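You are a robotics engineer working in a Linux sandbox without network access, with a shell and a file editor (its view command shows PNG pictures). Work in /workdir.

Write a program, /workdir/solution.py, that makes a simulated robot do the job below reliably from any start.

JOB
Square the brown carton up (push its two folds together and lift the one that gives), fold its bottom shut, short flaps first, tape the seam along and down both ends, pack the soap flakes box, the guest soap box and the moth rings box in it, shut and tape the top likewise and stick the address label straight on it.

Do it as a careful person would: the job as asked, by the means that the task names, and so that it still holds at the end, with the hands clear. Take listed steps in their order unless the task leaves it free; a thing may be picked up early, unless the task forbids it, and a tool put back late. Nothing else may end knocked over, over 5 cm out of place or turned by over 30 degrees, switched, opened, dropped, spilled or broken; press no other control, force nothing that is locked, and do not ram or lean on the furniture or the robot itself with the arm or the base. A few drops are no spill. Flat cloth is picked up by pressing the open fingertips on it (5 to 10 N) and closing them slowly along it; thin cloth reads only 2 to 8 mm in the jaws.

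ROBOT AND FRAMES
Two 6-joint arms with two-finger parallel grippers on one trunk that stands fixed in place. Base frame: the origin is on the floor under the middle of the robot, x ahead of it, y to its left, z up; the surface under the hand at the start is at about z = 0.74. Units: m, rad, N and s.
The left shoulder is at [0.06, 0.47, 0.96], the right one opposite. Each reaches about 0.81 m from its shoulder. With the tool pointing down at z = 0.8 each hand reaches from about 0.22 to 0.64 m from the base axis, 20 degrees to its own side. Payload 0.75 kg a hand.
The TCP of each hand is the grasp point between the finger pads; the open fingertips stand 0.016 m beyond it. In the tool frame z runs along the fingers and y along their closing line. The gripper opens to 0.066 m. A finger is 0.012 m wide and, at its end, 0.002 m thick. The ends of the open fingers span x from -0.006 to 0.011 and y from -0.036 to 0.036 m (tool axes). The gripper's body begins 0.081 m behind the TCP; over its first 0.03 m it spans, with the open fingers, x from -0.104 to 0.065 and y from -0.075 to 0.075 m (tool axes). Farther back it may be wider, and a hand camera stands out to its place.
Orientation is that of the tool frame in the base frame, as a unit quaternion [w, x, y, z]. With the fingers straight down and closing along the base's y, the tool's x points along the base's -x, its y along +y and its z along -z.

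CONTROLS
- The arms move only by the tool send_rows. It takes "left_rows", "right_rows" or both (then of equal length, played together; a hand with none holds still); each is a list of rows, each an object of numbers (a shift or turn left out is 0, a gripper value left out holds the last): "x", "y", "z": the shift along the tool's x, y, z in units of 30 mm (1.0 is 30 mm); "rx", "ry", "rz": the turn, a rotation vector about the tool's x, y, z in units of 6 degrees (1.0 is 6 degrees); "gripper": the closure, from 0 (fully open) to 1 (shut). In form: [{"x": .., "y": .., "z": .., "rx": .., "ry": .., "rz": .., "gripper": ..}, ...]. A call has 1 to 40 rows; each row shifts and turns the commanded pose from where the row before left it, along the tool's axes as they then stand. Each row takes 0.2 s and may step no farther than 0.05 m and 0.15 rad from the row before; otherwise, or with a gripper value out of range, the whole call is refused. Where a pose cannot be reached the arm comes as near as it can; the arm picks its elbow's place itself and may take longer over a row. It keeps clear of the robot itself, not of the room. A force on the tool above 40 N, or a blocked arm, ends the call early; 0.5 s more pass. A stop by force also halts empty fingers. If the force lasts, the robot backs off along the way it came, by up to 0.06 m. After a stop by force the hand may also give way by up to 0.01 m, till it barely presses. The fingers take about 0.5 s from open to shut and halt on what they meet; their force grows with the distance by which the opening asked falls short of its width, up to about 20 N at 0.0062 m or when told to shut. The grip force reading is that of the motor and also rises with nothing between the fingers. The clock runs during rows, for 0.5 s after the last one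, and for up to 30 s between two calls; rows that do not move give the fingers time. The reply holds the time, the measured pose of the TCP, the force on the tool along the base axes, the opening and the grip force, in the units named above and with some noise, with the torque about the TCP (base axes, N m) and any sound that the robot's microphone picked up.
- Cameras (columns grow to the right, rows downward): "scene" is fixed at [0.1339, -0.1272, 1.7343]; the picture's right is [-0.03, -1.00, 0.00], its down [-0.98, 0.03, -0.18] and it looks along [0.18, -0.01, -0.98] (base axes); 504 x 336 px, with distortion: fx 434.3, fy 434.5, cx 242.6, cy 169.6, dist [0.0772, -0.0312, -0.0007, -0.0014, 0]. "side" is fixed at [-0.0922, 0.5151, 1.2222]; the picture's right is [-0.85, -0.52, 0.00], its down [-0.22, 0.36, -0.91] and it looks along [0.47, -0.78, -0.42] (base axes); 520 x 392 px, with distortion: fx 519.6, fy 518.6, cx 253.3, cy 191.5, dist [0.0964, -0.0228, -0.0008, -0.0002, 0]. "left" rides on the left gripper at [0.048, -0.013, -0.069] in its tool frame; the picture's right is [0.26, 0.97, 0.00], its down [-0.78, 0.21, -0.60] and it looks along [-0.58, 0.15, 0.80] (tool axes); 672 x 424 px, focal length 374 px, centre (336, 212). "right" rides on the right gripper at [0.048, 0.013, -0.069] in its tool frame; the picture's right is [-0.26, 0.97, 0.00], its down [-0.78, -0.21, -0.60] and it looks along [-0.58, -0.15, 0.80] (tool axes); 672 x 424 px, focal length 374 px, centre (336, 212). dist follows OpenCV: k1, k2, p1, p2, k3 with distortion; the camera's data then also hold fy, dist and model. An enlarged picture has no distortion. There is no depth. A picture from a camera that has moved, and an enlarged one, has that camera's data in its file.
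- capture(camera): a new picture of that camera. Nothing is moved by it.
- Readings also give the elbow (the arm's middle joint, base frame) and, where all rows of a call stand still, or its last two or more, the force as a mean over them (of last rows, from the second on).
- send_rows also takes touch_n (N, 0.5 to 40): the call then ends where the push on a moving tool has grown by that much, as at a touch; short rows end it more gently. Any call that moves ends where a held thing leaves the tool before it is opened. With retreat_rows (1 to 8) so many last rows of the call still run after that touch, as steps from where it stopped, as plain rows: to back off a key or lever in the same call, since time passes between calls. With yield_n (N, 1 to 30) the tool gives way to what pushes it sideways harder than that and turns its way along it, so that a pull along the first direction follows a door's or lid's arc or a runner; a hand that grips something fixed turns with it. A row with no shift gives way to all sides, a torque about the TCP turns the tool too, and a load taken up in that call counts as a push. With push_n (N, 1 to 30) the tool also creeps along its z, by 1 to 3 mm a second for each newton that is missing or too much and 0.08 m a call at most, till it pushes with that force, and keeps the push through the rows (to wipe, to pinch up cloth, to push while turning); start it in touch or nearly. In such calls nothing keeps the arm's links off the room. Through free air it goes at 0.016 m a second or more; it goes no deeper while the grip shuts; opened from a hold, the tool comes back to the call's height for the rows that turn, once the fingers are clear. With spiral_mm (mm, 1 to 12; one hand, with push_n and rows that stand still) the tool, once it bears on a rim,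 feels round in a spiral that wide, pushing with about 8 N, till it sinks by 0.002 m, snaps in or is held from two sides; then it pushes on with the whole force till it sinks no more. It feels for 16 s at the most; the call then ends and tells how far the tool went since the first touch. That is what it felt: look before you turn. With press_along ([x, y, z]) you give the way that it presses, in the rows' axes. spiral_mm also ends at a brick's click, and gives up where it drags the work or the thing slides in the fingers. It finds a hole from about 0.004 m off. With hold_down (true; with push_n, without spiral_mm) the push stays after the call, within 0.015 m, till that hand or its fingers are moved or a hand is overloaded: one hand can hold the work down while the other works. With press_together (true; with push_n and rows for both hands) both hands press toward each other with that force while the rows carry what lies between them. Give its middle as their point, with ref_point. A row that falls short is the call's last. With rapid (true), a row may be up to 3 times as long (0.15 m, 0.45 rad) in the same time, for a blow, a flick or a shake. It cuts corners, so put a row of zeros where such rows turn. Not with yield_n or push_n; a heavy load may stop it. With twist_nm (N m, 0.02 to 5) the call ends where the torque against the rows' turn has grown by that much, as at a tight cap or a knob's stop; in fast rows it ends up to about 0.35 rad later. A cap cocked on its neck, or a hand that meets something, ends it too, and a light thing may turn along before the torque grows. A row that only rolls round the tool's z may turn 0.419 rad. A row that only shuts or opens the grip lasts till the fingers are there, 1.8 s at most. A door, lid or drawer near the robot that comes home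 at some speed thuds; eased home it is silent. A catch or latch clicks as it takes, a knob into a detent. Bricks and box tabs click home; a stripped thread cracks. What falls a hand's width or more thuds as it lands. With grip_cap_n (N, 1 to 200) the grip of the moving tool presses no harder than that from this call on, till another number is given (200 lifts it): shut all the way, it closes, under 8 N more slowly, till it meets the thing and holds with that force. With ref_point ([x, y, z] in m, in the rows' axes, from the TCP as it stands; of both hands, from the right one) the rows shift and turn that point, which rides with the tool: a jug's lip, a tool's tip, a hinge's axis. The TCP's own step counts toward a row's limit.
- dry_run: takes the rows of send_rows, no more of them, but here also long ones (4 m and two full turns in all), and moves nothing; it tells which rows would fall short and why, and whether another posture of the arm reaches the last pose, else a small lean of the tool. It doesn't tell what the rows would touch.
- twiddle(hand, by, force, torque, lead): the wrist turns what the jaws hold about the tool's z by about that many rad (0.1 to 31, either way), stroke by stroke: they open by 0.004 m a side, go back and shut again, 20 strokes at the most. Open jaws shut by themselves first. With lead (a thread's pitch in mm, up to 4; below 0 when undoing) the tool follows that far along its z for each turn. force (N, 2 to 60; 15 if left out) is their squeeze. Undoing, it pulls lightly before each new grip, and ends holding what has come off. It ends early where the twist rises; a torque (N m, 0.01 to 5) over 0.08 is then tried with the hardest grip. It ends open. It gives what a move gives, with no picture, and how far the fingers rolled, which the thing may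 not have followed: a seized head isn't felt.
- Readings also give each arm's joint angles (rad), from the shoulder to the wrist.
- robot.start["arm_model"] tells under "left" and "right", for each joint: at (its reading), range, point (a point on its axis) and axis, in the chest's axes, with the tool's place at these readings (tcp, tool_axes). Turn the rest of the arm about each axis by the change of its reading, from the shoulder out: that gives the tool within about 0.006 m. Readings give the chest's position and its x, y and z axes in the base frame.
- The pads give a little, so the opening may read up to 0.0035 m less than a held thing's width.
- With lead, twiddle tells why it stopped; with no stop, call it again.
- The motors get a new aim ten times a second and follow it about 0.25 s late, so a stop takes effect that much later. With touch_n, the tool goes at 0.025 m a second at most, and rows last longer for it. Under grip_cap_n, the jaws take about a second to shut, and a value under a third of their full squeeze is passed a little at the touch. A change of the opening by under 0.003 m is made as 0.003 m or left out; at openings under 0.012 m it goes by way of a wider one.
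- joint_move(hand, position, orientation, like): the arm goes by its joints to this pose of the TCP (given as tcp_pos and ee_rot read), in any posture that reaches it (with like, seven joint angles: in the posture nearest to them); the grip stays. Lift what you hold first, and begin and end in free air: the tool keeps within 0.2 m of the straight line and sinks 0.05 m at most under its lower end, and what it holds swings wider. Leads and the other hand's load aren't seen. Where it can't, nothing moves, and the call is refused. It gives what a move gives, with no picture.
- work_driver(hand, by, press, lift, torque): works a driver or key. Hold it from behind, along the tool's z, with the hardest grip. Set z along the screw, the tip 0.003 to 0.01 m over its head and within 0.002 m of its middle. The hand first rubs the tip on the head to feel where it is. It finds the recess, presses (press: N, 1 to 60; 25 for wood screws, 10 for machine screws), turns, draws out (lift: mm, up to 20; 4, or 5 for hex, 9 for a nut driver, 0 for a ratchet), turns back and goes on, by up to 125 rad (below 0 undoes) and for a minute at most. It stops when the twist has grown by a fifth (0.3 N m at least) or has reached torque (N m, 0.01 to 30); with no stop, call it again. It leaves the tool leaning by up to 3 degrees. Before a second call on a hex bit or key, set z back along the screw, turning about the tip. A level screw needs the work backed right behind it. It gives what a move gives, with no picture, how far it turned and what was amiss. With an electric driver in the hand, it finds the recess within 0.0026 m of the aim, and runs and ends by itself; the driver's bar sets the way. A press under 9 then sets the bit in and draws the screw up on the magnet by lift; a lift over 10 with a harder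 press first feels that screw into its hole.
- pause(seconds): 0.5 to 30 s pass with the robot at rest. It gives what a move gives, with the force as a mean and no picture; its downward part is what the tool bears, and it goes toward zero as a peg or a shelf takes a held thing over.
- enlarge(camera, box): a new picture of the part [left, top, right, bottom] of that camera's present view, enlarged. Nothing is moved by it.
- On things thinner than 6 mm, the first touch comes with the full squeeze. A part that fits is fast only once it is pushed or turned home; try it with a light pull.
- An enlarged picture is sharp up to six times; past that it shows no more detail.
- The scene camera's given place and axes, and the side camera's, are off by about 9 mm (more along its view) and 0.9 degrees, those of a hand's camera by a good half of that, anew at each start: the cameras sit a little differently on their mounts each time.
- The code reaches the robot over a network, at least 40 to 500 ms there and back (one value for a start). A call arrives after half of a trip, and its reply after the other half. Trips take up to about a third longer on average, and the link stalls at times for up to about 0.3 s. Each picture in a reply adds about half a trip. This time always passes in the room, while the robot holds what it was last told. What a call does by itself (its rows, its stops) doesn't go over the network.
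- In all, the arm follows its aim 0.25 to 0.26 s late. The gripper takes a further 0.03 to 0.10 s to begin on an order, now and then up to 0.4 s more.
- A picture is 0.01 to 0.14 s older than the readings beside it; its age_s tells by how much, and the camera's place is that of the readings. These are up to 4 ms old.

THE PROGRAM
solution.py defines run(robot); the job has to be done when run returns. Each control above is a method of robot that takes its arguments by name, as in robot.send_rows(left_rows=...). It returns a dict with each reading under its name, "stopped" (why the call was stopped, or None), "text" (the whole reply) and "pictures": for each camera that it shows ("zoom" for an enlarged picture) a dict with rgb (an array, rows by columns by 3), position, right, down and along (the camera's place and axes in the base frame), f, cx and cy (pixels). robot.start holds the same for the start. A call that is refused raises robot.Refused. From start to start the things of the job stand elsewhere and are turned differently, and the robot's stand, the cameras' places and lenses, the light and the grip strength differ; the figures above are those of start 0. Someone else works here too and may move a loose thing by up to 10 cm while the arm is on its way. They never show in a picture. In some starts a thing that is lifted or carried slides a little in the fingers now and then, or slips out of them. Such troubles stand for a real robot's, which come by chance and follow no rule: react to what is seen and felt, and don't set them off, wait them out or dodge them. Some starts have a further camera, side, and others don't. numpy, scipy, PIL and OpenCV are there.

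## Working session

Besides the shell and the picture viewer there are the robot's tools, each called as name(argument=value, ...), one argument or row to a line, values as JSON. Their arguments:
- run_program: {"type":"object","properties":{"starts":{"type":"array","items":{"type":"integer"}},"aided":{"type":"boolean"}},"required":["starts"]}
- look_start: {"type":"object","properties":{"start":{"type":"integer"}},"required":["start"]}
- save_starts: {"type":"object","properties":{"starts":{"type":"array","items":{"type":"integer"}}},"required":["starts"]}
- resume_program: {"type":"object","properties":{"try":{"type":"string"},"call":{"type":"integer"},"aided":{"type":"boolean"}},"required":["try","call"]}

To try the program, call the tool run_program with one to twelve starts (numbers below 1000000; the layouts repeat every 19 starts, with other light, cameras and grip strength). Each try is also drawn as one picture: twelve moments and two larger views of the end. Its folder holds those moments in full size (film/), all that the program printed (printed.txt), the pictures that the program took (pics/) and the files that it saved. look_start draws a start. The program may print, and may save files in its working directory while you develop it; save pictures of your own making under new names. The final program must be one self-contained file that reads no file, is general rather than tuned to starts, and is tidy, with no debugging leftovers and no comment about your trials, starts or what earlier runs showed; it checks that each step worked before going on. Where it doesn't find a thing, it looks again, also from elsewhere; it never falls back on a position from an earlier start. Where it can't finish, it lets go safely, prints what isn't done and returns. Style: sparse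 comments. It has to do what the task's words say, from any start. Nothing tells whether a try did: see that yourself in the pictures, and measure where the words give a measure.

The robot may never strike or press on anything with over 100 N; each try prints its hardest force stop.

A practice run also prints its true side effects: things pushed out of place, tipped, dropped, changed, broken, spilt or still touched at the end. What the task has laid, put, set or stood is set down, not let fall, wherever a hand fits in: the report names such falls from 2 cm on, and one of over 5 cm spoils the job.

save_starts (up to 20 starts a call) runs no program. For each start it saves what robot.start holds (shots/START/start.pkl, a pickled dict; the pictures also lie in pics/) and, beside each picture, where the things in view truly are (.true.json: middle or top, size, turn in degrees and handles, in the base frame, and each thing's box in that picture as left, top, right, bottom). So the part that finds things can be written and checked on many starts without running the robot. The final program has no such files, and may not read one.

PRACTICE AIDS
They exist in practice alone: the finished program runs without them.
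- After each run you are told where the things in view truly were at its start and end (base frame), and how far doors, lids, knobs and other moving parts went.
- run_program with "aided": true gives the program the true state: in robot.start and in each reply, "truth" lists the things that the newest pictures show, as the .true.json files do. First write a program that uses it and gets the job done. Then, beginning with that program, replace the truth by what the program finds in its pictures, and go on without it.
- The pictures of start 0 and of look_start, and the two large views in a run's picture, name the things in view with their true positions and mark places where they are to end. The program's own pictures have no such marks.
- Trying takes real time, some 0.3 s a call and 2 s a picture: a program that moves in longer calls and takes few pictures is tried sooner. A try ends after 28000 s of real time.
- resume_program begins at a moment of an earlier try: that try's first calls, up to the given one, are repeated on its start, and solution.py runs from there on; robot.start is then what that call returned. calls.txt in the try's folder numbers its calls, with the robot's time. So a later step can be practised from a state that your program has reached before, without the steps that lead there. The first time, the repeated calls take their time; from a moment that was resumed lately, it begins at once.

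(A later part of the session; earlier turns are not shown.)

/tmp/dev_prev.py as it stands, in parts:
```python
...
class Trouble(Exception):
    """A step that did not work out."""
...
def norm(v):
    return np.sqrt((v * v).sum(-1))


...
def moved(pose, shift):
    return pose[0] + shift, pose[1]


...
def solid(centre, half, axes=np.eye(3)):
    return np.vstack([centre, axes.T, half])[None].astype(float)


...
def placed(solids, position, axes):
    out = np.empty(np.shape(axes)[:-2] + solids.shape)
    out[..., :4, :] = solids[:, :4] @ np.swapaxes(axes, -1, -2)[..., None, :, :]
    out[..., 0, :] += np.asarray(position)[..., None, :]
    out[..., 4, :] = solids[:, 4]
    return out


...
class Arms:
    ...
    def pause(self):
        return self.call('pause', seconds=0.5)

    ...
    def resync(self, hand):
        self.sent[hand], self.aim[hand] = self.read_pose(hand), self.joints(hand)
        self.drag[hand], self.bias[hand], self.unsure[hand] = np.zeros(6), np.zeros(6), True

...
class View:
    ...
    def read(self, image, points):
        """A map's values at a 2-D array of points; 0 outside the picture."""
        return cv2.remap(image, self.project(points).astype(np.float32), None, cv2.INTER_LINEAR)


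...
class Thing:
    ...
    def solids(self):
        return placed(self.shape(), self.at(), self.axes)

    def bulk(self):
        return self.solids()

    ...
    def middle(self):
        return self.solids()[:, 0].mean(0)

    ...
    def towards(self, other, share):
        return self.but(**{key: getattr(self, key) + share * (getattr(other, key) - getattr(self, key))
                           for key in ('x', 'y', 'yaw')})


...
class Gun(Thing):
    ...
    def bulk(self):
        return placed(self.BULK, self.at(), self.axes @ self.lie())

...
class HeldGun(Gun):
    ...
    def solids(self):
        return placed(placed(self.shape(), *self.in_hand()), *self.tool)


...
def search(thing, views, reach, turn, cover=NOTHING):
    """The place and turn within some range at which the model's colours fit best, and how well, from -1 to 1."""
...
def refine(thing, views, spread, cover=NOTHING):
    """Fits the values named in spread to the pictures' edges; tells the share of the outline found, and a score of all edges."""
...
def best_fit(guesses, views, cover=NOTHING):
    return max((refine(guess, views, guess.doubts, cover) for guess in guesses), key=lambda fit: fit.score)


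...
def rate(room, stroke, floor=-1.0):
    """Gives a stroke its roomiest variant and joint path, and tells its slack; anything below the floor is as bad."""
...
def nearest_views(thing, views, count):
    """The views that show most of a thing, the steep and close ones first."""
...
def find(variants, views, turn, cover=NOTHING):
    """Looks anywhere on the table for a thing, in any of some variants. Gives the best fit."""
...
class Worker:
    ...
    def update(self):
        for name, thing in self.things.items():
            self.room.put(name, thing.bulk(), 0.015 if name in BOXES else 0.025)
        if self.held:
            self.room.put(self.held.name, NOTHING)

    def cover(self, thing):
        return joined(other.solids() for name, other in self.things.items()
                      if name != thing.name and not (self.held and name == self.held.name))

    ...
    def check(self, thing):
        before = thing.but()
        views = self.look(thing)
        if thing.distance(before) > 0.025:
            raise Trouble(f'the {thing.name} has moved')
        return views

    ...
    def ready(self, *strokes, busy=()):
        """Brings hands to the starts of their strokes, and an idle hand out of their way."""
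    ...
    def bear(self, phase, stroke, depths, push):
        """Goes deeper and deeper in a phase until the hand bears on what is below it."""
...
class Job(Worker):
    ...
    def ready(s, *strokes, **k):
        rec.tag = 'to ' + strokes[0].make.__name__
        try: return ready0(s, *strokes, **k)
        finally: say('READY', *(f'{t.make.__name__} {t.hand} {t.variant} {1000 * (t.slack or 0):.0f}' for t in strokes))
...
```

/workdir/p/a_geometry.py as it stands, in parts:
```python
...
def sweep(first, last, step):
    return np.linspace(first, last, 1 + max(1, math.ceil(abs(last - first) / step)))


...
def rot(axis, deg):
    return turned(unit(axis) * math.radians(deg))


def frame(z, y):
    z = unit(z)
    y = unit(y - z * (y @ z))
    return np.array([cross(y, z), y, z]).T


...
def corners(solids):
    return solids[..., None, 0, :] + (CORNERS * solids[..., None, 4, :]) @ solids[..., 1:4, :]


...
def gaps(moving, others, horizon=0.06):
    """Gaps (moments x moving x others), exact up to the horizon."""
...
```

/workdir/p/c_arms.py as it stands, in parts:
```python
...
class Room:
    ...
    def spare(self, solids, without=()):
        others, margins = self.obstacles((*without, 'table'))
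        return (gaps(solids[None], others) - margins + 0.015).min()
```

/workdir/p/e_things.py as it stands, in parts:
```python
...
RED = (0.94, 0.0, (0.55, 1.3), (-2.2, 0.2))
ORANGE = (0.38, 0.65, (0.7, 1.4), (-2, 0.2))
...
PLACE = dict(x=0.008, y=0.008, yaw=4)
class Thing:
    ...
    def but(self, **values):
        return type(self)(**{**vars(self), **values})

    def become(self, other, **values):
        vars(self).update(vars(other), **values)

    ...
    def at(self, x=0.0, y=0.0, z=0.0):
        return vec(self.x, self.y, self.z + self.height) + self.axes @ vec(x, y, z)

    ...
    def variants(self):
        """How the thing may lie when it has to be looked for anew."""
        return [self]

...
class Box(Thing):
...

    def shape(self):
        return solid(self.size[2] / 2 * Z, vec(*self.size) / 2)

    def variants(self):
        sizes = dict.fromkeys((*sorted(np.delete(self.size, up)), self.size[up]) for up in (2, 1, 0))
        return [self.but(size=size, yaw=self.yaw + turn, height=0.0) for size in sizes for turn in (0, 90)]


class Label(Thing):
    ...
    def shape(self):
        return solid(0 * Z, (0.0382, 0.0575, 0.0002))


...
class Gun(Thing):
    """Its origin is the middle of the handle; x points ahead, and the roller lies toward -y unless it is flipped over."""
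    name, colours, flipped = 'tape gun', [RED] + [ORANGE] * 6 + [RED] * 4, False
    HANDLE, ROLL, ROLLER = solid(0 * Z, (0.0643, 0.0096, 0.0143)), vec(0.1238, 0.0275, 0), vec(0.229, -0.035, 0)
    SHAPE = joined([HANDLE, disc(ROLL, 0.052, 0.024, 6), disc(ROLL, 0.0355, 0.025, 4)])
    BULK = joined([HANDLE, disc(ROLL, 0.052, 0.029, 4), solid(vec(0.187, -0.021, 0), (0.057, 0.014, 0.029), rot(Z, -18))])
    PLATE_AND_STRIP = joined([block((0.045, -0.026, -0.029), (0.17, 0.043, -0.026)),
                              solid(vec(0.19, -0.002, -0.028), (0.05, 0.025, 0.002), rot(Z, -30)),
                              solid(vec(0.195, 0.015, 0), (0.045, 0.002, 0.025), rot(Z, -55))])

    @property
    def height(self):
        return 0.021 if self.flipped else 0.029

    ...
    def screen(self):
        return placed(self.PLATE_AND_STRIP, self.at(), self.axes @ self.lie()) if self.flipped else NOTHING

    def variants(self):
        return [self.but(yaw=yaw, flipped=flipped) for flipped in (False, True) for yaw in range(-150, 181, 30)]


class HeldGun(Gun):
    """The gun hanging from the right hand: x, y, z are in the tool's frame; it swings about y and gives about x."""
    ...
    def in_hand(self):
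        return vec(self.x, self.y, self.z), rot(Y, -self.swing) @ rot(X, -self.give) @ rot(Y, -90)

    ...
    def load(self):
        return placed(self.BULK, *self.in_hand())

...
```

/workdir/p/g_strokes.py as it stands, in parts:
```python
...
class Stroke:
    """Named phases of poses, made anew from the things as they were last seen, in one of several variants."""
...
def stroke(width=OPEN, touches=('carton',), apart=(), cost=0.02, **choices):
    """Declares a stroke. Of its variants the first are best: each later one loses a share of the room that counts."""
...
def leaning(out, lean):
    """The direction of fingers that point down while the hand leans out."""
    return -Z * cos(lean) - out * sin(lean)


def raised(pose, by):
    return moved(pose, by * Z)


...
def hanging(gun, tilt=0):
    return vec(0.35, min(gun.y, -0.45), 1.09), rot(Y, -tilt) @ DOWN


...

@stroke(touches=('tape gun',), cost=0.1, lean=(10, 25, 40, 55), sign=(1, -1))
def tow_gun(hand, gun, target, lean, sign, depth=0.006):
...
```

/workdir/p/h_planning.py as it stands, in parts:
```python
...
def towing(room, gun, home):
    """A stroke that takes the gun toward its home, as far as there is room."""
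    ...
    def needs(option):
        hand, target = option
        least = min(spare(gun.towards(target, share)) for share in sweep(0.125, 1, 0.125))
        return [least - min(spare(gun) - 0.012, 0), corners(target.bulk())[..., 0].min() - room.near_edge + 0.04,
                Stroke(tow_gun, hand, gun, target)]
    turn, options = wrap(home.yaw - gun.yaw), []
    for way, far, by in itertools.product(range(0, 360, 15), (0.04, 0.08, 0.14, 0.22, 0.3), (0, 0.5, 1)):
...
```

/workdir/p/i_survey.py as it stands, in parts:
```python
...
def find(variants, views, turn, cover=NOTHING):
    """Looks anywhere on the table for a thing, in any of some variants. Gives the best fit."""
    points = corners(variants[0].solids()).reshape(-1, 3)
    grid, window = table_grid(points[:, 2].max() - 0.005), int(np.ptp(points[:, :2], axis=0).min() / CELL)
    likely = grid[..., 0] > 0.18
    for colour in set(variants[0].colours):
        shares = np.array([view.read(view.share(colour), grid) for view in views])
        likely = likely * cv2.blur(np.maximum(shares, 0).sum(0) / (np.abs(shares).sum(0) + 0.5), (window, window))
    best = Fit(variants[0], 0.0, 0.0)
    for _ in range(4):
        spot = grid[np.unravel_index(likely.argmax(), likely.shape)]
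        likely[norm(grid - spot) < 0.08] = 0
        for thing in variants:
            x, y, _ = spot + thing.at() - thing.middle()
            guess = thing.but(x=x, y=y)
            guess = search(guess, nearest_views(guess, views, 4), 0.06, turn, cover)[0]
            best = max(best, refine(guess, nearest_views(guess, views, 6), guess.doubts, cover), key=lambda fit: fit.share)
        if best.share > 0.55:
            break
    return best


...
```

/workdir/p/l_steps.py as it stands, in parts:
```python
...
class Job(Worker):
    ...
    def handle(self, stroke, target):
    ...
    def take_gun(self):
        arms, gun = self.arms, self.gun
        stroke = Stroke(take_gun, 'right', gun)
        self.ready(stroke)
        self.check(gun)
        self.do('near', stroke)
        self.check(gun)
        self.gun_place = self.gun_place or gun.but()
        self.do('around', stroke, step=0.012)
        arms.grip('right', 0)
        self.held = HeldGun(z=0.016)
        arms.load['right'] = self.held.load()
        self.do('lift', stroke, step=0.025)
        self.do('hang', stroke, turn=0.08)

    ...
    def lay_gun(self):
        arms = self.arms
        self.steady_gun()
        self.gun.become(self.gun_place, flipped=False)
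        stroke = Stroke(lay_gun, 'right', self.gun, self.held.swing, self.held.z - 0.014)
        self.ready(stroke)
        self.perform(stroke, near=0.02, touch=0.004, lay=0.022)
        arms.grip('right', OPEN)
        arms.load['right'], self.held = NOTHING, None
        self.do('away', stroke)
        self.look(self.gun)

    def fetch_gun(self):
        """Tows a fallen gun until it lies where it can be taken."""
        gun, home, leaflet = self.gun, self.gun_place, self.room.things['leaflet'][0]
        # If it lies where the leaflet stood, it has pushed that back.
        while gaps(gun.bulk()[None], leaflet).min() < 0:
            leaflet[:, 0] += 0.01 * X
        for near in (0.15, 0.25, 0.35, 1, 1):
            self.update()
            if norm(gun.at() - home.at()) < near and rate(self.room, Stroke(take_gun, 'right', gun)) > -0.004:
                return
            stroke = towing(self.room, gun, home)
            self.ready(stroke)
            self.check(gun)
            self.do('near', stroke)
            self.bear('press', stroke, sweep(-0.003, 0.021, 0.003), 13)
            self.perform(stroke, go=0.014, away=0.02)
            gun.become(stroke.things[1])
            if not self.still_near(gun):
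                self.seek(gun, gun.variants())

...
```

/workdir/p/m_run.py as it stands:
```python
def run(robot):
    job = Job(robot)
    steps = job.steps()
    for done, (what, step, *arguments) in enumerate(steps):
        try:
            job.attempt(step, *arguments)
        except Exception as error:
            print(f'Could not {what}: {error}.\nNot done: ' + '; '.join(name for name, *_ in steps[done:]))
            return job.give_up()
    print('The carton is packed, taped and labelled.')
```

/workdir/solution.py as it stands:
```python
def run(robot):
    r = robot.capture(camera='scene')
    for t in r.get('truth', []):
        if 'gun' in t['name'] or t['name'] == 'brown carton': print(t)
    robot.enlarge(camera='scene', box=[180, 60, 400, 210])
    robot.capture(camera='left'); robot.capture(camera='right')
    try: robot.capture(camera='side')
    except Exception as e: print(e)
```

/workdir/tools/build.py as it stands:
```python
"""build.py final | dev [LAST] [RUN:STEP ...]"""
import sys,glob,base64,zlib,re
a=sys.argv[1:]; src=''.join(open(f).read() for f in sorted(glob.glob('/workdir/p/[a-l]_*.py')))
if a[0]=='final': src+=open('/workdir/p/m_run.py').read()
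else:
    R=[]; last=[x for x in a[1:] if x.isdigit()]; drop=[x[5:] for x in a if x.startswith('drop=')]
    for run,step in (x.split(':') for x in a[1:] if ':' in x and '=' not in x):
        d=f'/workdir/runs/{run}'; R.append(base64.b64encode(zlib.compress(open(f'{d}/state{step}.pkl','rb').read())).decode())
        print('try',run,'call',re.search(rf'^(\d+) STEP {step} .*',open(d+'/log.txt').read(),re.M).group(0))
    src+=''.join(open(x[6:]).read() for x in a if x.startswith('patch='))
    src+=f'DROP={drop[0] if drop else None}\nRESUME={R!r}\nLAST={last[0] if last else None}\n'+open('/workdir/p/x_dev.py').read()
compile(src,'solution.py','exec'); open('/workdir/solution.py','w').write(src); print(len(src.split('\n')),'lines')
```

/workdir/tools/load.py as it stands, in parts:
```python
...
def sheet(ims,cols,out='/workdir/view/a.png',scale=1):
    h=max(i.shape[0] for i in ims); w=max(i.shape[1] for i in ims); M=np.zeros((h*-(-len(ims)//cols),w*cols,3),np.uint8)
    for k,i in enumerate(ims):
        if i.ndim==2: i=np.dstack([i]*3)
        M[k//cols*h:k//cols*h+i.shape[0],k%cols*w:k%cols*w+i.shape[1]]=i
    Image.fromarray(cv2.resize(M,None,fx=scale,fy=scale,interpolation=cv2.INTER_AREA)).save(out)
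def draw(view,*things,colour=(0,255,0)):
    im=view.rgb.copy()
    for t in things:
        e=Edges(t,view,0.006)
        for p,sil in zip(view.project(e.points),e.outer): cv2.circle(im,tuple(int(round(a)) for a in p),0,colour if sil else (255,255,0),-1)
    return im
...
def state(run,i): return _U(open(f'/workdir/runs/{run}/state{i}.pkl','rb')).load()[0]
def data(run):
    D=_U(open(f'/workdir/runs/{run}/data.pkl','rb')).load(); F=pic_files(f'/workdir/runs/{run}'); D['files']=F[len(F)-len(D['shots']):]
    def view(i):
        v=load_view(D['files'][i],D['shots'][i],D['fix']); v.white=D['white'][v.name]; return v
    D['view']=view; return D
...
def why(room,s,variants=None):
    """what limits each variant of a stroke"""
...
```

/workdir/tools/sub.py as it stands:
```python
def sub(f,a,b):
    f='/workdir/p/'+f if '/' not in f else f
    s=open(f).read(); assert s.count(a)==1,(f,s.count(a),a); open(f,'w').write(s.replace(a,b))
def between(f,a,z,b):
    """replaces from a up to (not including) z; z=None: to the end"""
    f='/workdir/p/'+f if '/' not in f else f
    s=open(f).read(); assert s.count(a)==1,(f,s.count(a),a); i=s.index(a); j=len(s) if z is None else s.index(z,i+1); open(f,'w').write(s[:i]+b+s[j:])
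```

```bash
cd /workdir && cp -r p /tmp/p_116 && python - <<'E'
exec(open('tools/sub.py').read())
sub('e_things.py','''    """Its origin is the middle of the handle; x points ahead, and the roller lies toward -y unless it is flipped over."""
    name, colours, flipped = 'tape gun', [RED] + [ORANGE] * 6 + [RED] * 4, False
''','''    """Its origin is the middle of the handle; x points ahead, and the roller lies toward -y.

    After a fall it may be flipped over, or stand on its roll, pitched down onto its nose.
    """
    name, colours, flipped, pitch = 'tape gun', [RED] + [ORANGE] * 6 + [RED] * 4, False, 0
''')
between('e_things.py','''        return 0.021 if self.flipped else 0.029''','''    def shape(self):
        return placed(self.SHAPE''','''        return 0.052 - (self.lie() @ self.ROLL)[2] if self.pitch else 0.021 if self.flipped else 0.029

    @property
    def doubts(self):
        return dict(PLACE, pitch=5) if self.pitch else PLACE

    def lie(self):
        return rot(Y, self.pitch) @ rot(X, -90) if self.pitch else rot(Y, -3.5) @ rot(X, 180) if self.flipped else np.eye(3)

''')
sub('e_things.py','''self.axes @ self.lie()) if self.flipped else NOTHING''','''self.axes @ self.lie()) if self.flipped or self.pitch else NOTHING''')
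sub('e_things.py','''        return [self.but(yaw=yaw, flipped=flipped) for flipped in (False, True) for yaw in range(-150, 181, 30)]''',
'''        return [self.but(yaw=yaw, flipped=flipped, pitch=pitch)
                for flipped, pitch in ((False, 0), (True, 0), (False, 47)) for yaw in range(-150, 181, 30)]''')
sub('g_strokes.py','''@stroke(touches=('tape gun',), cost=0.1, lean=(10, 25, 40, 55)''','''@stroke(0.052, touches=('tape gun',), cost=0.1, steeper=(6, 18), swing=(0, 20, -20))
def take_standing_gun(hand, gun, steeper, swing):
    origin, turn = HeldGun(z=0.016, swing=swing).in_hand()
    R = gun.axes @ rot(Y, steeper) @ gun.lie() @ turn.T
    grip = gun.at() - R @ origin, R
    return dict(start=[moved(grip, -0.12 * R[:, 2])], near=[moved(grip, -0.075 * R[:, 2])], around=[grip],
                lift=[raised(grip, 0.1)], hang=[hanging(gun)])


@stroke(touches=('tape gun',), cost=0.1, lean=(10, 25, 40, 55)''')
sub('l_steps.py',"stroke = Stroke(take_gun, 'right', gun)\n        self.ready","stroke = Stroke(take_standing_gun if gun.pitch else take_gun, 'right', gun)\n        self.ready")
sub('l_steps.py',"self.gun.become(self.gun_place, flipped=False)","self.gun.become(self.gun_place, flipped=False, pitch=0)")
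sub('l_steps.py',"            if norm(gun.at() - home.at()) < near and rate(","            if gun.pitch or norm(gun.at() - home.at()) < near and rate(")
E
cat > /tmp/s1.py <<'E'
exec(open('/workdir/tools/load.py').read())
ims=[]
for run,step in (('116_start133',12),('101_start93',5),('101_start98',5)):
    D=data(run); J=state(run,step); g=J.things['tape gun']; T=D['truth']['red tape gun']
    c=[a for n,tag,b,a,fit,Tr,sh in D['looks'] if isinstance(a,Carton)][-1]; J.things['carton'].become(c)
    idx=[i for i,s in enumerate(D['shots']) if s[1]=='scene'][-5:-1]
    views=[D['view'](i) for i in idx]; cover=J.cover(g); t0=time.time()
    guess,share,_=find(g.variants(),views,45,cover)
    print(run,round(time.time()-t0),'share %.2f'%share,guess.at().round(3),round(guess.yaw),round(guess.pitch),guess.flipped,'T',T['handles'],T['yaw'])
    ims+=[draw(v,guess) for v in nearest_views(guess,views,1)]
    g.become(guess); J.update(); s=Stroke(take_standing_gun,'right',g); print(rate(J.room,s),s.variant); why(J.room,s)
sheet(ims,3)
E
OMP_NUM_THREADS=1 python /tmp/s1.py 2>&1 | tail -60 | cut -c1-200
```

```text
116_start133 5 share 0.70 [ 0.386 -0.25   0.893] -97 40 False T [[0.375, -0.245, 0.897]] -99.0
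-0.011905116430809604 {'steeper': 18, 'swing': 0}
{'steeper': 6, 'swing': 20} out of reach
{'steeper': 18, 'swing': 0} {'carton': -12, 'reach': 6} at 0/14 part 2
{'steeper': 6, 'swing': -20} {'carton': -21} at 0/14 part 2
{'steeper': 6, 'swing': -20} {'carton': -21, 'reach': -24} at 0/14 part 2
{'steeper': 18, 'swing': 20} out of reach
{'steeper': 18, 'swing': -20} {'carton': -15} at 0/14 part 2
{'steeper': 18, 'swing': -20} {'carton': -15, 'reach': -24} at 0/14 part 2
101_start93 6 share 0.71 [ 0.302 -0.267  0.901] 64 45 False T [[0.297, -0.283, 0.908]] -68.0
-0.008464796982948126 {'steeper': 6, 'swing': 0}
{'steeper': 6, 'swing': 0} {'carton': -8, 'reach': -3} at 0/18 part 2
{'steeper': 6, 'swing': 0} {'carton': -8, 'reach': -27} at 0/18 part 2
{'steeper': 6, 'swing': 20} {'carton': -9, 'reach': 6} at 0/17 part 2
{'steeper': 6, 'swing': 20} {'carton': -9, 'reach': -27} at 0/17 part 2
{'steeper': 18, 'swing': 0} {'carton': -13} at 0/18 part 2
{'steeper': 18, 'swing': 0} {'carton': -13, 'reach': -27} at 0/18 part 2
{'steeper': 6, 'swing': -20} {'carton': -11, 'reach': -27} at 0/18 part 2
{'steeper': 18, 'swing': 20} {'carton': -14} at 0/17 part 2
{'steeper': 18, 'swing': 20} {'carton': -14, 'reach': -27} at 0/17 part 2
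{'steeper': 18, 'swing': -20} {'carton': -16} at 0/18 part 2
{'steeper': 18, 'swing': -20} {'carton': -16, 'reach': -27} at 0/18 part 2
101_start98 5 share 0.64 [ 0.282 -0.339  0.9  ] -67 47 False T [[0.276, -0.337, 0.908]] -68.0
0.001234564583532877 {'steeper': 18, 'swing': -20}
{'steeper': 6, 'swing': 0} {'carton': -18} at 0/12 part 2
{'steeper': 6, 'swing': 0} {'carton': -18, 'reach': -15} at 0/12 part 2
{'steeper': 6, 'swing': 20} {'carton': -23} at 0/12 part 2
{'steeper': 6, 'swing': 20} {'carton': -23, 'reach': -20} at 0/12 part 2
{'steeper': 18, 'swing': 0} {'carton': -5} at 0/12 part 2
{'steeper': 18, 'swing': 0} {'carton': -5, 'reach': -15} at 0/12 part 2
{'steeper': 6, 'swing': -20} {'carton': -13} at 0/13 part 2
{'steeper': 6, 'swing': -20} {'carton': -13, 'reach': -15} at 0/13 part 2
{'steeper': 18, 'swing': 20} {'carton': -16} at 0/12 part 2
{'steeper': 18, 'swing': 20} {'carton': -16, 'reach': -15} at 0/12 part 2
{'steeper': 18, 'swing': -20} {'carton': 1} at 0/12 part 2
{'steeper': 18, 'swing': -20} {'carton': 1, 'reach': -15} at 0/12 part 2
```

View /workdir/view/a.png

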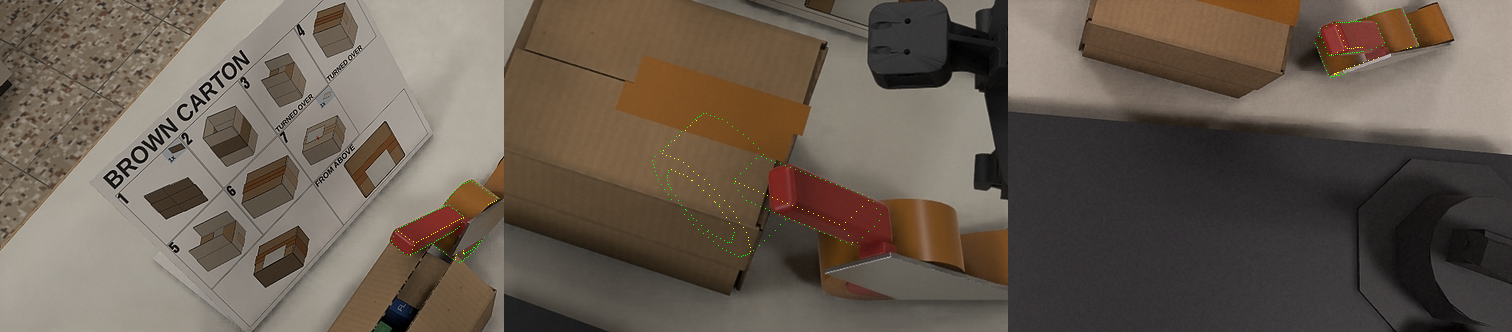

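```bash
cd /workdir && python - <<'E'
exec(open('tools/sub.py').read())
sub('i_survey.py','''            best = max(best, refine(guess, nearest_views(guess, views, 6), guess.doubts, cover), key=lambda fit: fit.share)
''','''            if not len(cover) or gaps(guess.solids()[None], cover).min() > -0.03:
                best = max(best, refine(guess, nearest_views(guess, views, 6), guess.doubts, cover), key=lambda fit: fit.share)
''')
between('g_strokes.py','''@stroke(0.052, touches=('tape gun',), cost=0.1, steeper''','''@stroke(touches=('tape gun',), cost=0.1, lean=(10, 25, 40, 55)''','''@stroke(0.052, touches=('tape gun',), cost=0.1, swing=(0, 20, -20))
def take_standing_gun(hand, gun, swing):
    origin, turn = HeldGun(z=0.016, swing=swing).in_hand()
    R = gun.axes @ rot(Y, 6) @ gun.lie() @ turn.T
    grip = gun.at() - R @ origin, R
    return dict(start=[moved(grip, -0.12 * R[:, 2])], near=[moved(grip, -0.075 * R[:, 2])], around=[grip],
                lift=[raised(grip, 0.1)], hang=[hanging(gun)])


def taking(gun):
    return Stroke(take_standing_gun if gun.pitch else take_gun, 'right', gun)


@stroke(touches=('tape gun',), cost=0.1, lean=(15, 0, 35), sign=(1, -1))
def slide_gun(hand, gun, target, lean, sign):
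    """Takes a standing gun along by the sides of its handle."""
    way = [(step.at(), step.axes @ frame(leaning(X, lean), sign * Y)) for step in (gun.towards(target, share) for share in sweep(0, 1, 0.125))]
    return dict(start=[raised(way[0], 0.11)], near=[raised(way[0], 0.06)], around=way[:1], go=way, away=[raised(way[-1], 0.11)])


''')
sub('l_steps.py',"stroke = Stroke(take_standing_gun if gun.pitch else take_gun, 'right', gun)\n        self.ready","stroke = taking(gun)\n        self.ready")
between('l_steps.py',"            if gun.pitch or norm(gun.at() - home.at()) < near and rate(","            gun.become(stroke.things[1])",'''            if (gun.pitch or norm(gun.at() - home.at()) < near) and rate(self.room, taking(gun)) > -0.004:
                return
            stroke = towing(self.room, gun, home)
            self.ready(stroke)
            self.check(gun)
            self.do('near', stroke)
            if gun.pitch:
                self.do('around', stroke, step=0.012)
                self.arms.grip(stroke.hand, 0)
            else:
                self.bear('press', stroke, sweep(-0.003, 0.021, 0.003), 13)
            self.do('go', stroke, step=0.014)
            self.arms.grip(stroke.hand, OPEN)
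            self.do('away', stroke)
''')
sub('h_planning.py','''        return [least - min(spare(gun) - 0.012, 0), corners(target.bulk())[..., 0].min() - room.near_edge + 0.04,
                Stroke(tow_gun, hand, gun, target)]
''','''        strokes = [taking(target), Stroke(slide_gun, hand, gun, target)] if gun.pitch else [Stroke(tow_gun, hand, gun, target)]
        return [least - min(spare(gun) - 0.012, 0), corners(target.bulk())[..., 0].min() - room.near_edge + 0.04, *strokes]
''')
E
grep -n "^def gaps" -A22 p/a_geometry.py | cut -c1-170; grep -n "def grip" -A16 p/c_arms.py | cut -c1-170; sed -n 74,97p p/i_survey.py
sed -i 's/why(J.room,s)/t0=time.time(); s=towing(J.room,g,home); t=s.things[1]; print(" ",s.hand,s.variant,round(s.slack,4),t.at().round(3),t.yaw,home.at().round(3),round(rate(J.room,taking(t)),4),round(time.time()-t0))/; s/T=D\[.truth.\]/home=g.but(); T=D["truth"]/' /tmp/s1.py; OMP_NUM_THREADS=1 python /tmp/s1.py 2>&1 | tail -30 | cut -c1-200
```

```text
157:def gaps(moving, others, horizon=0.06):
158-    """Gaps (moments x moving x others), exact up to the horizon."""
159-    others = np.broadcast_to(others, moving.shape[:1] + others.shape[-3:])
160-    n, k = others.shape[:2]
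161-    local = moving[:, :, 0] @ others[:, :, 1:4].reshape(n, 3 * k, 3).transpose(0, 2, 1)
162-    origin = np.einsum('nkij,nkj->nki', others[:, :, 1:4], others[:, :, 0])
163-    beyond = np.abs(local.reshape(n, moving.shape[1], k, 3) - origin[:, None]) - others[:, None, :, 4]
164-    out = norm(np.maximum(beyond, 0)) - norm(moving[:, :, 4])[..., None]
165-    n, m, k = np.nonzero(out < horizon)
166-    out[n, m, k] = np.maximum(out[n, m, k], separation(moving[n, m], others[n, k]))
167-    return np.minimum(out, horizon)
168-
169-
170-def cast(eye, points, solids):
171-    """Rays from an eye through points: the first solid hit (-1: none), its face's normal, and how far past the point."""
172-    start = np.einsum('kij,kj->ki', solids[:, 1:4], eye - solids[:, 0])
173-    ray = (unit(points - eye) @ solids[:, 1:4].reshape(-1, 3).T).reshape(len(points), len(solids), 3) + 1e-12
174-    middle, half = -start / ray, solids[:, 4] / np.abs(ray)
175-    near = middle - half
176-    enter = near.max(2)
177-    enter[(enter > (middle + half).min(2)) | (enter < 0)] = 9
178-    n, first = np.arange(len(points)), enter.argmin(1)
179-    normal = solids[first, 1 + near[n, first].argmax(1)]
135:    def grip(self, hand, width, **options):
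136-        return self.follow({hand: [self.aim[hand]]}, {hand: width}, **options)
137-
138-    def trace(self, tracks, step, turn=0.12):
139-        """Joint paths from the present aim through pose lists."""
140-        n = max(map(len, tracks.values()))
141-        dense = fill({hand: [self.goal(hand), *track, *track[-1:] * (n - len(track))]
142-                      for hand, track in tracks.items()}, step, turn)
143-        paths = {hand: nearest_posture(hand, poses, self.aim[hand]) for hand, poses in dense.items()}
144-        for hand, q in paths.items():
145-            if q is None or joint_room(q[1:] - self.offset[hand]) < -0.03:
146-                raise Trouble(f'the {hand} hand cannot reach where it has to go')
147-        return paths
148-
149-    def move(self, tracks, step, turn):
150-        return self.follow({hand: eased(q)[1:] for hand, q in self.trace(tracks, step, turn).items()})
151-


def survey(views, points):
    """All the things of the job by name, the leaflet's solids and the table's edges."""
    wanted = [([Carton(yaw=-90)], 45), ([Feeder(yaw=-90)], 45), ([Gun(yaw=yaw) for yaw in (0, -35, 35)], 25)]
    wanted += [([Box(name=name, size=size, colours=[colour])], 90) for name, (size, colour) in BOXES.items()]
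    things = {}
    for variants, turn in wanted:
        thing, share, _ = find(variants, views, turn)
        things[thing.name] = thing
        for view in views:
            view.maps.clear()
        if share < 0.4:
            raise Trouble(f'the {thing.name} was not found')
    close = [view for view in views if view.name in HANDS]
    level = np.median([refine(thing, nearest_views(thing, close, 10), dict(PLACE, z=0.006)).thing.z
                       for thing in things.values() if not isinstance(thing, (Carton, Gun))])
    for thing in things.values():
        thing.become(refine(thing.but(z=level), nearest_views(thing, views, 8), PLACE).thing)
    leaflet = leaflet_solids(points)
    if leaflet is None:
        raise Trouble('the leaflet was not found')
    return things, leaflet, table_edges(views, joined(thing.bulk() for thing in things.values()))

116_start133 5 share 0.70 [ 0.386 -0.25   0.893] -97 40 False T [[0.375, -0.245, 0.897]] -99.0
-0.020943270867814022 {'swing': -20}
  right {'lean': 0, 'sign': 1} -0.0006 [ 0.308 -0.54   0.893] -36.86634578085179 [ 0.304 -0.606  0.77 ] 0.0135 7
101_start93 5 share 0.71 [ 0.302 -0.267  0.901] 64 45 False T [[0.297, -0.283, 0.908]] -68.0
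-0.008464796982948126 {'swing': 0}
  right {'lean': 0, 'sign': -1} -0.0162 [ 0.358 -0.479  0.901] 4.247980573937909 [ 0.296 -0.493  0.771] 0.015 9
101_start98 4 share 0.64 [ 0.282 -0.339  0.9  ] -67 47 False T [[0.276, -0.337, 0.908]] -68.0
-0.012563508741984992 {'swing': -20}
  right {'lean': 15, 'sign': -1} 0.0129 [ 0.338 -0.396  0.9  ] -20.640210220282654 [ 0.349 -0.421  0.767] 0.015 0
```

```bash
cd /workdir && python - <<'E'
exec(open('tools/sub.py').read())
between('i_survey.py','''        for thing in variants:
            x, y, _ = spot''','''        if best.share > 0.55:''','''        guesses = [thing.but(**dict(zip('xy', spot + thing.at() - thing.middle()))) for thing in variants]
        guesses = [search(guess, nearest_views(guess, views, 4), 0.06, turn, cover)[0] for guess in guesses]
        best = max(best, best_fit(guesses, nearest_views(guesses[0], views, 6), cover), key=lambda fit: fit.share)
''')
E
grep -n "^def nearest_views" -A10 p/i_survey.py | cut -c1-170
cat > /tmp/s2.py <<'E'
exec(open('/workdir/tools/load.py').read())
r0=refine; L=[]
def refine(*a):
    f=r0(*a); L.append(f); return f
for run,step in (('116_start133',12),('101_start93',5),('101_start98',5)):
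    D=data(run); J=state(run,step); g=J.things['tape gun']; T=D['truth']['red tape gun']
    c=[a for n,tag,b,a,fit,Tr,sh in D['looks'] if isinstance(a,Carton)][-1]; J.things['carton'].become(c)
    idx=[i for i,s in enumerate(D['shots']) if s[1]=='scene'][-5:-1]
    views=[D['view'](i) for i in idx]; cover=J.cover(g); L.clear()
    guess,share,_=find(g.variants(),views,45,cover)
    for f in sorted(L,key=lambda f:-f.score)[:4]+sorted(L,key=lambda f:-f.share)[:3]: print(run,'%.2f %.0f'%(f.share,f.score),round(f.thing.yaw),round(f.thing.pitch),f.thing.flipped)
E
OMP_NUM_THREADS=1 python /tmp/s2.py 2>&1 | tail -30 | cut -c1-200
```

```text
11:def nearest_views(thing, views, count):
12-    """The views that show most of a thing, the steep and close ones first."""
13-    points = corners(thing.solids()).reshape(-1, 3)
14-
15-    def worth(view):
16-        pixels, line = view.project(points), view.eye - points.mean(0)
17-        seen = (~view.covered[tuple(pixels[view.inside(pixels)].astype(int).T[::-1])]).sum() / len(points)
18-        return seen ** 2 * unit(line)[2] ** 2 * min(view.f / norm(line), 900)
19-    return sorted(views, key=worth)[-count:]
20-
21-
116_start133 0.70 30 -97 40 False
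116_start133 0.58 14 -92 44 False
116_start133 0.59 12 -93 44 False
116_start133 0.61 12 -93 44 False
116_start133 0.70 30 -97 40 False
116_start133 0.61 12 -93 44 False
116_start133 0.61 10 -93 44 False
101_start93 0.71 10 64 45 False
101_start93 0.51 8 86 0 True
101_start93 0.59 7 59 48 False
101_start93 0.60 4 61 46 False
101_start93 0.71 10 64 45 False
101_start93 0.60 4 61 46 False
101_start93 0.60 4 62 46 False
101_start98 0.64 7 -67 47 False
101_start98 0.63 6 -67 47 False
101_start98 0.63 6 -68 47 False
101_start98 0.38 -8 -62 0 True
101_start98 0.64 7 -67 47 False
101_start98 0.63 6 -68 47 False
101_start98 0.63 6 -67 47 False
```

```bash
cd /workdir && cp /tmp/p_116/i_survey.py p/i_survey.py && python - <<'E'
exec(open('tools/sub.py').read())
sub('i_survey.py','''            best = max(best, refine(guess, nearest_views(guess, views, 6), guess.doubts, cover), key=lambda fit: fit.share)
''','''            above = solid(guess.middle() + 0.1 * Z, (0.001, 0.001, 0.1))
            if not len(cover) or gaps(above[None], cover).min() > 0:
                best = max(best, refine(guess, nearest_views(guess, views, 6), guess.doubts, cover), key=lambda fit: fit.share)
''')
E
OMP_NUM_THREADS=1 python /tmp/s1.py 2>&1 | tail -30 | cut -c1-200
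```

```text
116_start133 5 share 0.70 [ 0.386 -0.25   0.893] -97 40 False T [[0.375, -0.245, 0.897]] -99.0
-0.020943270867814022 {'swing': -20}
  right {'lean': 0, 'sign': 1} -0.0006 [ 0.308 -0.54   0.893] -36.86634578085179 [ 0.304 -0.606  0.77 ] 0.0135 8
101_start93 16 share 0.71 [ 0.3   -0.286  0.905] -66 49 False T [[0.297, -0.283, 0.908]] -68.0
-0.021220628290441475 {'swing': 0}
  right {'lean': 35, 'sign': -1} -0.0123 [ 0.3   -0.506  0.905] -23.35014707070853 [ 0.296 -0.493  0.771] 0.0135 11
101_start98 5 share 0.64 [ 0.282 -0.339  0.9  ] -67 47 False T [[0.276, -0.337, 0.908]] -68.0
-0.012563508741984992 {'swing': -20}
  right {'lean': 15, 'sign': -1} 0.0129 [ 0.338 -0.396  0.9  ] -20.640210220282654 [ 0.349 -0.421  0.767] 0.015 0
```

```bash
cd /workdir && cat > /tmp/pb.py <<'E'
attempt0 = Job.attempt
def attempt(self, step, *arguments):
    self.arms.pause()
    for hand in HANDS:
        self.arms.resync(hand); self.arms.width[hand] = OPEN
    self.gun_place = self.gun.but(); self.held = HeldGun(z=0.016); first = [1]
    def again(*a):
        if first:
            first.clear(); raise Trouble('resumed')
        return step(*a)
    attempt0(self, again, *arguments)
Job.attempt = attempt
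E
python tools/build.py dev 0 patch=/tmp/pb.py 116_start133:12
```

```text
try 116_start133 call 676 STEP 12 tape the top clock 1162 real 1477 MB 389
2824 lines
```

resume_program(
  try="116_start133",
  call=760,
  aided=true,
)

```text
start 133: the program ran to its end; ended at 1639 s after 201 calls; force stops 0; side effects: none; picture: runs/118_start133/film.png
truly, at the start (base frame, m): brown carton middle [0.344, -0.189, 0.742], turned -103.0 degrees; soap flakes box middle [0.309, 0.015, 0.77], turned 15.0 degrees; brown carton inside top [0.303, -0.18, 0.818], turned -103.0 degrees; guest soap box middle [0.327, 0.127, 0.76], turned -74.0 degrees; moth rings box middle [0.227, 0.054, 0.771], turned -115.0 degrees; address label middle [0.468, 0.078, 0.815], turned -112.0 degrees; label feeder middle [0.492, 0.068, 0.777], turned -112.0 degrees; brown carton back wall middle [0.31, -0.335, 0.751], turned to 178.0 degrees (shut 90.0, open 0.0); brown carton back bottom flap middle [0.226, -0.316, 0.751], turned to 0.0 degrees (shut 90.0, open 0.0); brown carton back top flap middle [0.394, -0.355, 0.751], turned to 0.0 degrees (shut 90.0, open 0.0); brown carton left wall middle [0.351, -0.16, 0.748], turned to 2.0 degrees (shut 90.0, open 0.0); brown carton left bottom flap middle [0.271, -0.141, 0.748], turned to 0.0 degrees (shut 90.0, open 0.0); brown carton front bottom flap middle [0.26, -0.17, 0.742], turned to 0.0 degrees (shut 90.0, open 0.0); brown carton front top flap middle [0.428, -0.209, 0.742], turned to 0.0 degrees (shut 90.0, open 0.0); brown carton left top flap middle [0.431, -0.179, 0.748], turned to 0.0 degrees (shut 90.0, open 0.0); carton leaflet middle [0.615, -0.26, 0.873], turned -97.0 degrees
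truly, at the end (base frame, m): brown carton middle [0.392, -0.165, 0.79], turned -109.0 degrees; address label middle [0.468, 0.078, 0.815], turned -112.0 degrees; brown carton right top flap middle [0.297, -0.206, 0.834], turned to 90.0 degrees (shut 90.0, open 0.0); brown carton left top flap middle [0.341, -0.077, 0.834], turned to 90.0 degrees (shut 90.0, open 0.0); brown carton right wall middle [0.285, -0.243, 0.79], turned to 89.4 degrees (shut 90.0, open 0.0); brown carton left wall middle [0.353, -0.04, 0.79], turned to 89.4 degrees (shut 90.0, open 0.0); brown carton front top flap middle [0.356, -0.153, 0.838], turned to 90.2 degrees (shut 90.0, open 0.0); brown carton back top flap middle [0.282, -0.13, 0.838], turned to 90.3 degrees (shut 90.0, open 0.0); brown carton back wall middle [0.246, -0.118, 0.79], turned to 90.6 degrees (shut 90.0, open 0.0); label feeder middle [0.492, 0.068, 0.777], turned -112.0 degrees; carton leaflet middle [0.615, -0.26, 0.873], turned -97.0 degrees; red tape gun middle [0.379, -0.623, 0.769], turned -23.0 degrees
truly, parts that move: brown carton back wall turns from 90 (shut) to 0 (open) degrees: 178 at the start, 90.5 to 178 on the way, 90.6 at the end; brown carton back bottom flap turns from 90 (shut) to 0 (open) degrees: 0 at the start, 0 to 90 on the way, 90 at the end; brown carton back top flap turns from 90 (shut) to 0 (open) degrees: 0 at the start, 0 to 90.3 on the way, 90.3 at the end; brown carton left wall turns from 90 (shut) to 0 (open) degrees: 2 at the start, 2 to 89.5 on the way, 89.4 at the end; brown carton left bottom flap turns from 90 (shut) to 0 (open) degrees: 0 at the start, 0 to 89.7 on the way, 89.7 at the end; brown carton front bottom flap turns from 90 (shut) to 0 (open) degrees: 0 at the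 start, 0 to 90 on the way, 90 at the end; brown carton front top flap turns from 90 (shut) to 0 (open) degrees: 0 at the start, 0 to 90.3 on the way, 90.2 at the end; brown carton left top flap turns from 90 (shut) to 0 (open) degrees: 0 at the start, 0 to 90 on the way, 90 at the end
678  Try 1 of 6: resumed.
716 to hold_end Try 2 of 6: the carton has moved.
finished | call 877 real 510 MB 120
```

```bash
cd /workdir && grep -E 'NOTE|SEEK|gun|STOP' runs/118_start133/log.txt | cut -c1-170 | head -60; python tools/build.py dev 0 patch=/tmp/pb.py 101_start93:5
```

```text
678 NOTE  Try 1 of 6: resumed.
697    to show_gun send_ R[-3, -2, -3] w22.6
698    to show_gun send_ R[0, 0, -9] w22.9
698 READY show_gun right {} 15
704    to align_gun send_ R[2, 0, -1] w21.8
704 READY align_gun right {} 7
705    align_gun.tilt send_ R[8, -4, 1] w21.8
706    to show_gun send_ R[-5, -1, -7] w22.9
706 READY show_gun right {} 15
716 NOTE to hold_end Try 2 of 6: the carton has moved.
731    to show_gun send_ R[6, 1, 1] w22.9
731 READY show_gun right {} 15
737    to show_gun send_ R[6, 0, 2] w22.9
737 READY show_gun right {} 15
743    to lay_gun send_ R[-7, 3, -9] w22.9
743 READY lay_gun right {'tilt': 20} 15
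744    lay_gun.near send_ R[4, -1, 8] w22.2
745    lay_gun.touch send_ R[2, -1, 7] w22.9
746    lay_gun.lay send_ R[0, -2, 10] w22.2
747    lay_gun.lay send_ R[0, 1, 2] w65.9
748    lay_gun.away send_ R[-1, 0, -6] w65.9
751 LOOK#9 tape gun 304,-606,-22.8 -> 313,-610,-25.0 share 0.78 sr | T [0.386, -0.632, 0.769] -25.0 t0
784    to take_gun send_ R[-6, 4, -3] w65.9
784 READY take_gun right {} 12
787 LOOK#16 tape gun 313,-610,-25.0 -> 313,-610,-25.0 share 0.76 sr | T [0.386, -0.632, 0.769] -25.0 t0
788    take_gun.near send_ R[1, -2, 3] w65.9
791 LOOK#17 tape gun 313,-610,-25.0 -> 313,-610,-25.0 share 0.74 sr | T [0.386, -0.632, 0.769] -25.0 t0
792    take_gun.around send_ R[2, -1, 3] w65.9
793    take_gun.around send_ R[2, -2, 2] w21.8
794    take_gun.lift send_ R[-8, 5, -5] w21.8
795    take_gun.hang send_ R[8, -4, 1] w21.8
796    to show_gun send_ L[7, 1, 6] w65.9
797    to show_gun send_ R[7, 0, 0] w21.8
797 READY show_gun right {} 15
830    to show_gun send_ R[-5, -4, -8] w22.6
830 READY show_gun right {} 15
856    to show_gun send_ R[-5, -3, -9] w21.8
856 READY show_gun right {} 15
862    to lay_gun send_ R[-7, 4, -9] w21.8
862 READY lay_gun right {'tilt': 20} 15
863    lay_gun.near send_ R[2, 0, 0] w21.8
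864    lay_gun.touch send_ R[1, 0, 4] w21.8
865    lay_gun.lay send_ R[0, 1, 8] w21.8
866    lay_gun.lay send_ R[3, -2, 3] w65.9
867    lay_gun.away send_ R[0, 0, -5] w65.9
871 LOOK#26 tape gun 304,-606,-22.8 -> 305,-604,-23.1 share 0.76 slr | T [0.379, -0.623, 0.769] -23.0 t0
try 101_start93 call 328 STEP 5 tape the bottom clock 560 real 659 MB 389
2824 lines
```

resume_program(
  try="101_start93",
  call=380,
  aided=true,
)

```text
start 93: the program ran to its end; ended at 1612 s after 360 calls; force stops 0; side effects: none; picture: runs/119_start93/film.png
truly, at the start (base frame, m): brown carton middle [0.341, -0.102, 0.742], turned -102.0 degrees; soap flakes box middle [0.35, 0.148, 0.77], turned -5.0 degrees; brown carton inside top [0.299, -0.094, 0.818], turned -102.0 degrees; guest soap box middle [0.362, 0.255, 0.76], turned -18.0 degrees; moth rings box middle [0.226, 0.187, 0.771], turned -10.0 degrees; address label middle [0.471, 0.153, 0.815], turned -75.0 degrees; brown carton left wall middle [0.347, -0.073, 0.748], turned to 2.0 degrees (shut 90.0, open 0.0); brown carton left bottom flap middle [0.266, -0.056, 0.748], turned to 0.0 degrees (shut 90.0, open 0.0); brown carton front bottom flap middle [0.256, -0.085, 0.742], turned to 0.0 degrees (shut 90.0, open 0.0); brown carton left top flap middle [0.428, -0.089, 0.748], turned to 0.0 degrees (shut 90.0, open 0.0); brown carton back wall middle [0.311, -0.249, 0.751], turned to 178.0 degrees (shut 90.0, open 0.0); brown carton front top flap middle [0.425, -0.119, 0.742], turned to 0.0 degrees (shut 90.0, open 0.0); brown carton back bottom flap middle [0.226, -0.232, 0.751], turned to 0.0 degrees (shut 90.0, open 0.0); brown carton back top flap middle [0.395, -0.266, 0.751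], turned to 0.0 degrees (shut 90.0, open 0.0); brown carton right wall middle [0.305, -0.279, 0.744], turned to 2.0 degrees (shut 90.0, open 0.0); brown carton right bottom flap middle [0.224, -0.262, 0.744], turned to -0.0 degrees (shut 90.0, open 0.0)
truly, at the end (base frame, m): brown carton middle [0.258, -0.148, 0.864], turned -90.0 degrees; soap flakes box middle [0.363, 0.421, 0.77], turned 90.0 degrees; brown carton inside top [0.334, -0.149, 0.906], turned -90.0 degrees; guest soap box middle [0.431, 0.298, 0.76], turned -136.0 degrees; moth rings box middle [0.268, 0.398, 0.771], turned 1.0 degrees; address label middle [0.471, 0.153, 0.815], turned -75.0 degrees; brown carton right bottom flap middle [0.335, -0.221, 0.908], turned to 90.0 degrees (shut 90.0, open 0.0); brown carton front bottom flap middle [0.296, -0.148, 0.912], turned to 90.3 degrees (shut 90.0, open 0.0); brown carton back bottom flap middle [0.373, -0.155, 0.912], turned to 90.3 degrees (shut 90.0, open 0.0); brown carton left bottom flap middle [0.333, -0.083, 0.908], turned to 90.0 degrees (shut 90.0, open 0.0); brown carton right wall middle [0.334, -0.259, 0.864], turned to 87.4 degrees (shut 90.0, open 0.0); brown carton back wall middle [0.411, -0.156, 0.864], turned to 92.6 degrees (shut 90.0, open 0.0); brown carton left wall middle [0.335, -0.045, 0.864], turned to 87.4 degrees (shut 90.0, open 0.0); brown carton right top flap middle [0.333, -0.259, 0.782], turned to 0.0 degrees (shut 90.0, open 0.0); brown carton front top flap middle [0.258, -0.148, 0.778], turned to 0.2 degrees (shut 90.0, open 0.0); red tape gun middle [0.316, -0.329, 0.827], turned -68.0 degrees
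truly, parts that move: brown carton left wall turns from 90 (shut) to 0 (open) degrees: 2 at the start, 2 to 91.9 on the way, 87.4 at the end; brown carton left bottom flap turns from 90 (shut) to 0 (open) degrees: 0 at the start, 0 to 92.5 on the way, 90 at the end; brown carton front bottom flap turns from 90 (shut) to 0 (open) degrees: 0 at the start, -4.7 to 90.4 on the way, 90.3 at the end; brown carton left top flap turns from 90 (shut) to 0 (open) degrees: 0 at the start, 0 to 0 on the way, -0 at the end; brown carton back wall turns from 90 (shut) to 0 (open) degrees: 178 at the start, 88.1 to 178 on the way, 92.6 at the end; brown carton front top flap turns from 90 (shut) to 0 (open) degrees: 0 at the start, -0.2 to 2 on the way, 0.2 at the end; brown carton back bottom flap turns from 90 (shut) to 0 (open) degrees: 0 at the start, -1.5 to 90.3 on the way, 90.3 at the end; brown carton back top flap turns from 90 (shut) to 0 (open) degrees: 0 at the start, -4.3 to 5.3 on the way, 0.6 at the end
330  Try 1 of 6: resumed.
403 to watch Try 2 of 6: the tape gun is lost.
473 to watch Try 3 of 6: the tape gun is lost.
543 to watch Try 4 of 6: the tape gun is lost.
613 to watch Try 5 of 6: the tape gun is lost.
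683 to watch Try 6 of 6: the tape gun is lost.
5 tape the bottom: Trouble('every try failed') | call 688 real 1178 MB 221
```

```bash
cd /workdir && grep -v '^[0-9]*    ' runs/119_start93/log.txt | head -24 | cut -c1-170; cat > /tmp/s3.py <<'E'
exec(open('/workdir/tools/load.py').read())
run='119_start93'; D=data(run); J=state(run,5); g=J.things['tape gun']
print([(i,s[0],s[1][0]) for i,s in enumerate(D['shots']) if s[0]<404])
E
OMP_NUM_THREADS=1 python /tmp/s3.py | tail -3 | cut -c1-1500
```

```text
329 LIMITS (-1, -1) (-1, -1) (-1, -1)
329 STEP 5 tape the bottom clock 0 real 0 MB 84
330 NOTE  Try 1 of 6: resumed.
343 READY watch right {'side': 0, 'steep': 48, 'flip': 1} 15
354 READY watch left {'side': 0, 'steep': 60, 'flip': -1} 14
355 READY watch right {'side': 0, 'steep': 48, 'flip': 1} 15
360 READY watch left {'side': 0, 'steep': 48, 'flip': 1} 15
364 READY watch right {'side': 0, 'steep': 48, 'flip': 1} 15
375 READY watch left {'side': 0, 'steep': 60, 'flip': -1} 14
376 READY watch right {'side': 0, 'steep': 48, 'flip': 1} 15
381 READY watch left {'side': 0, 'steep': 48, 'flip': 1} 15
382 READY watch right {'side': 0, 'steep': 48, 'flip': 1} 15
386 READY watch left {'side': 0, 'steep': 48, 'flip': -1} 15
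387 READY watch right {'side': 0, 'steep': 48, 'flip': 1} 15
398 READY watch left {'side': 0, 'steep': 60, 'flip': -1} 14
399 READY watch right {'side': 0, 'steep': 48, 'flip': 1} 15
403 SEEK tape gun 296,-493,-23.4  | T [0.316, -0.329, 0.827] -68.0 t90
403 NOTE to watch Try 2 of 6: the tape gun is lost.
413 READY watch right {'side': 0, 'steep': 48, 'flip': 1} 15
424 READY watch left {'side': 0, 'steep': 60, 'flip': -1} 14
425 READY watch right {'side': 0, 'steep': 48, 'flip': 1} 15
430 READY watch left {'side': 0, 'steep': 48, 'flip': 1} 15
434 READY watch right {'side': 0, 'steep': 48, 'flip': 1} 15
445 READY watch left {'side': 0, 'steep': 60, 'flip': -1} 14
[(0, 337, 's'), (1, 339, 's'), (2, 341, 's'), (3, 342, 'r'), (4, 345, 's'), (5, 346, 'r'), (6, 350, 's'), (7, 351, 's'), (8, 352, 's'), (9, 353, 's'), (10, 357, 's'), (11, 358, 'l'), (12, 359, 'r'), (13, 362, 'l'), (14, 363, 'r'), (15, 366, 'l'), (16, 367, 'r'), (17, 371, 's'), (18, 372, 's'), (19, 373, 's'), (20, 374, 's'), (21, 378, 's'), (22, 379, 'l'), (23, 380, 'r'), (24, 384, 'l'), (25, 385, 'r'), (26, 389, 'l'), (27, 390, 'r'), (28, 394, 's'), (29, 395, 's'), (30, 396, 's'), (31, 397, 's'), (32, 401, 's'), (33, 402, 'l'), (34, 403, 'r')]
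```

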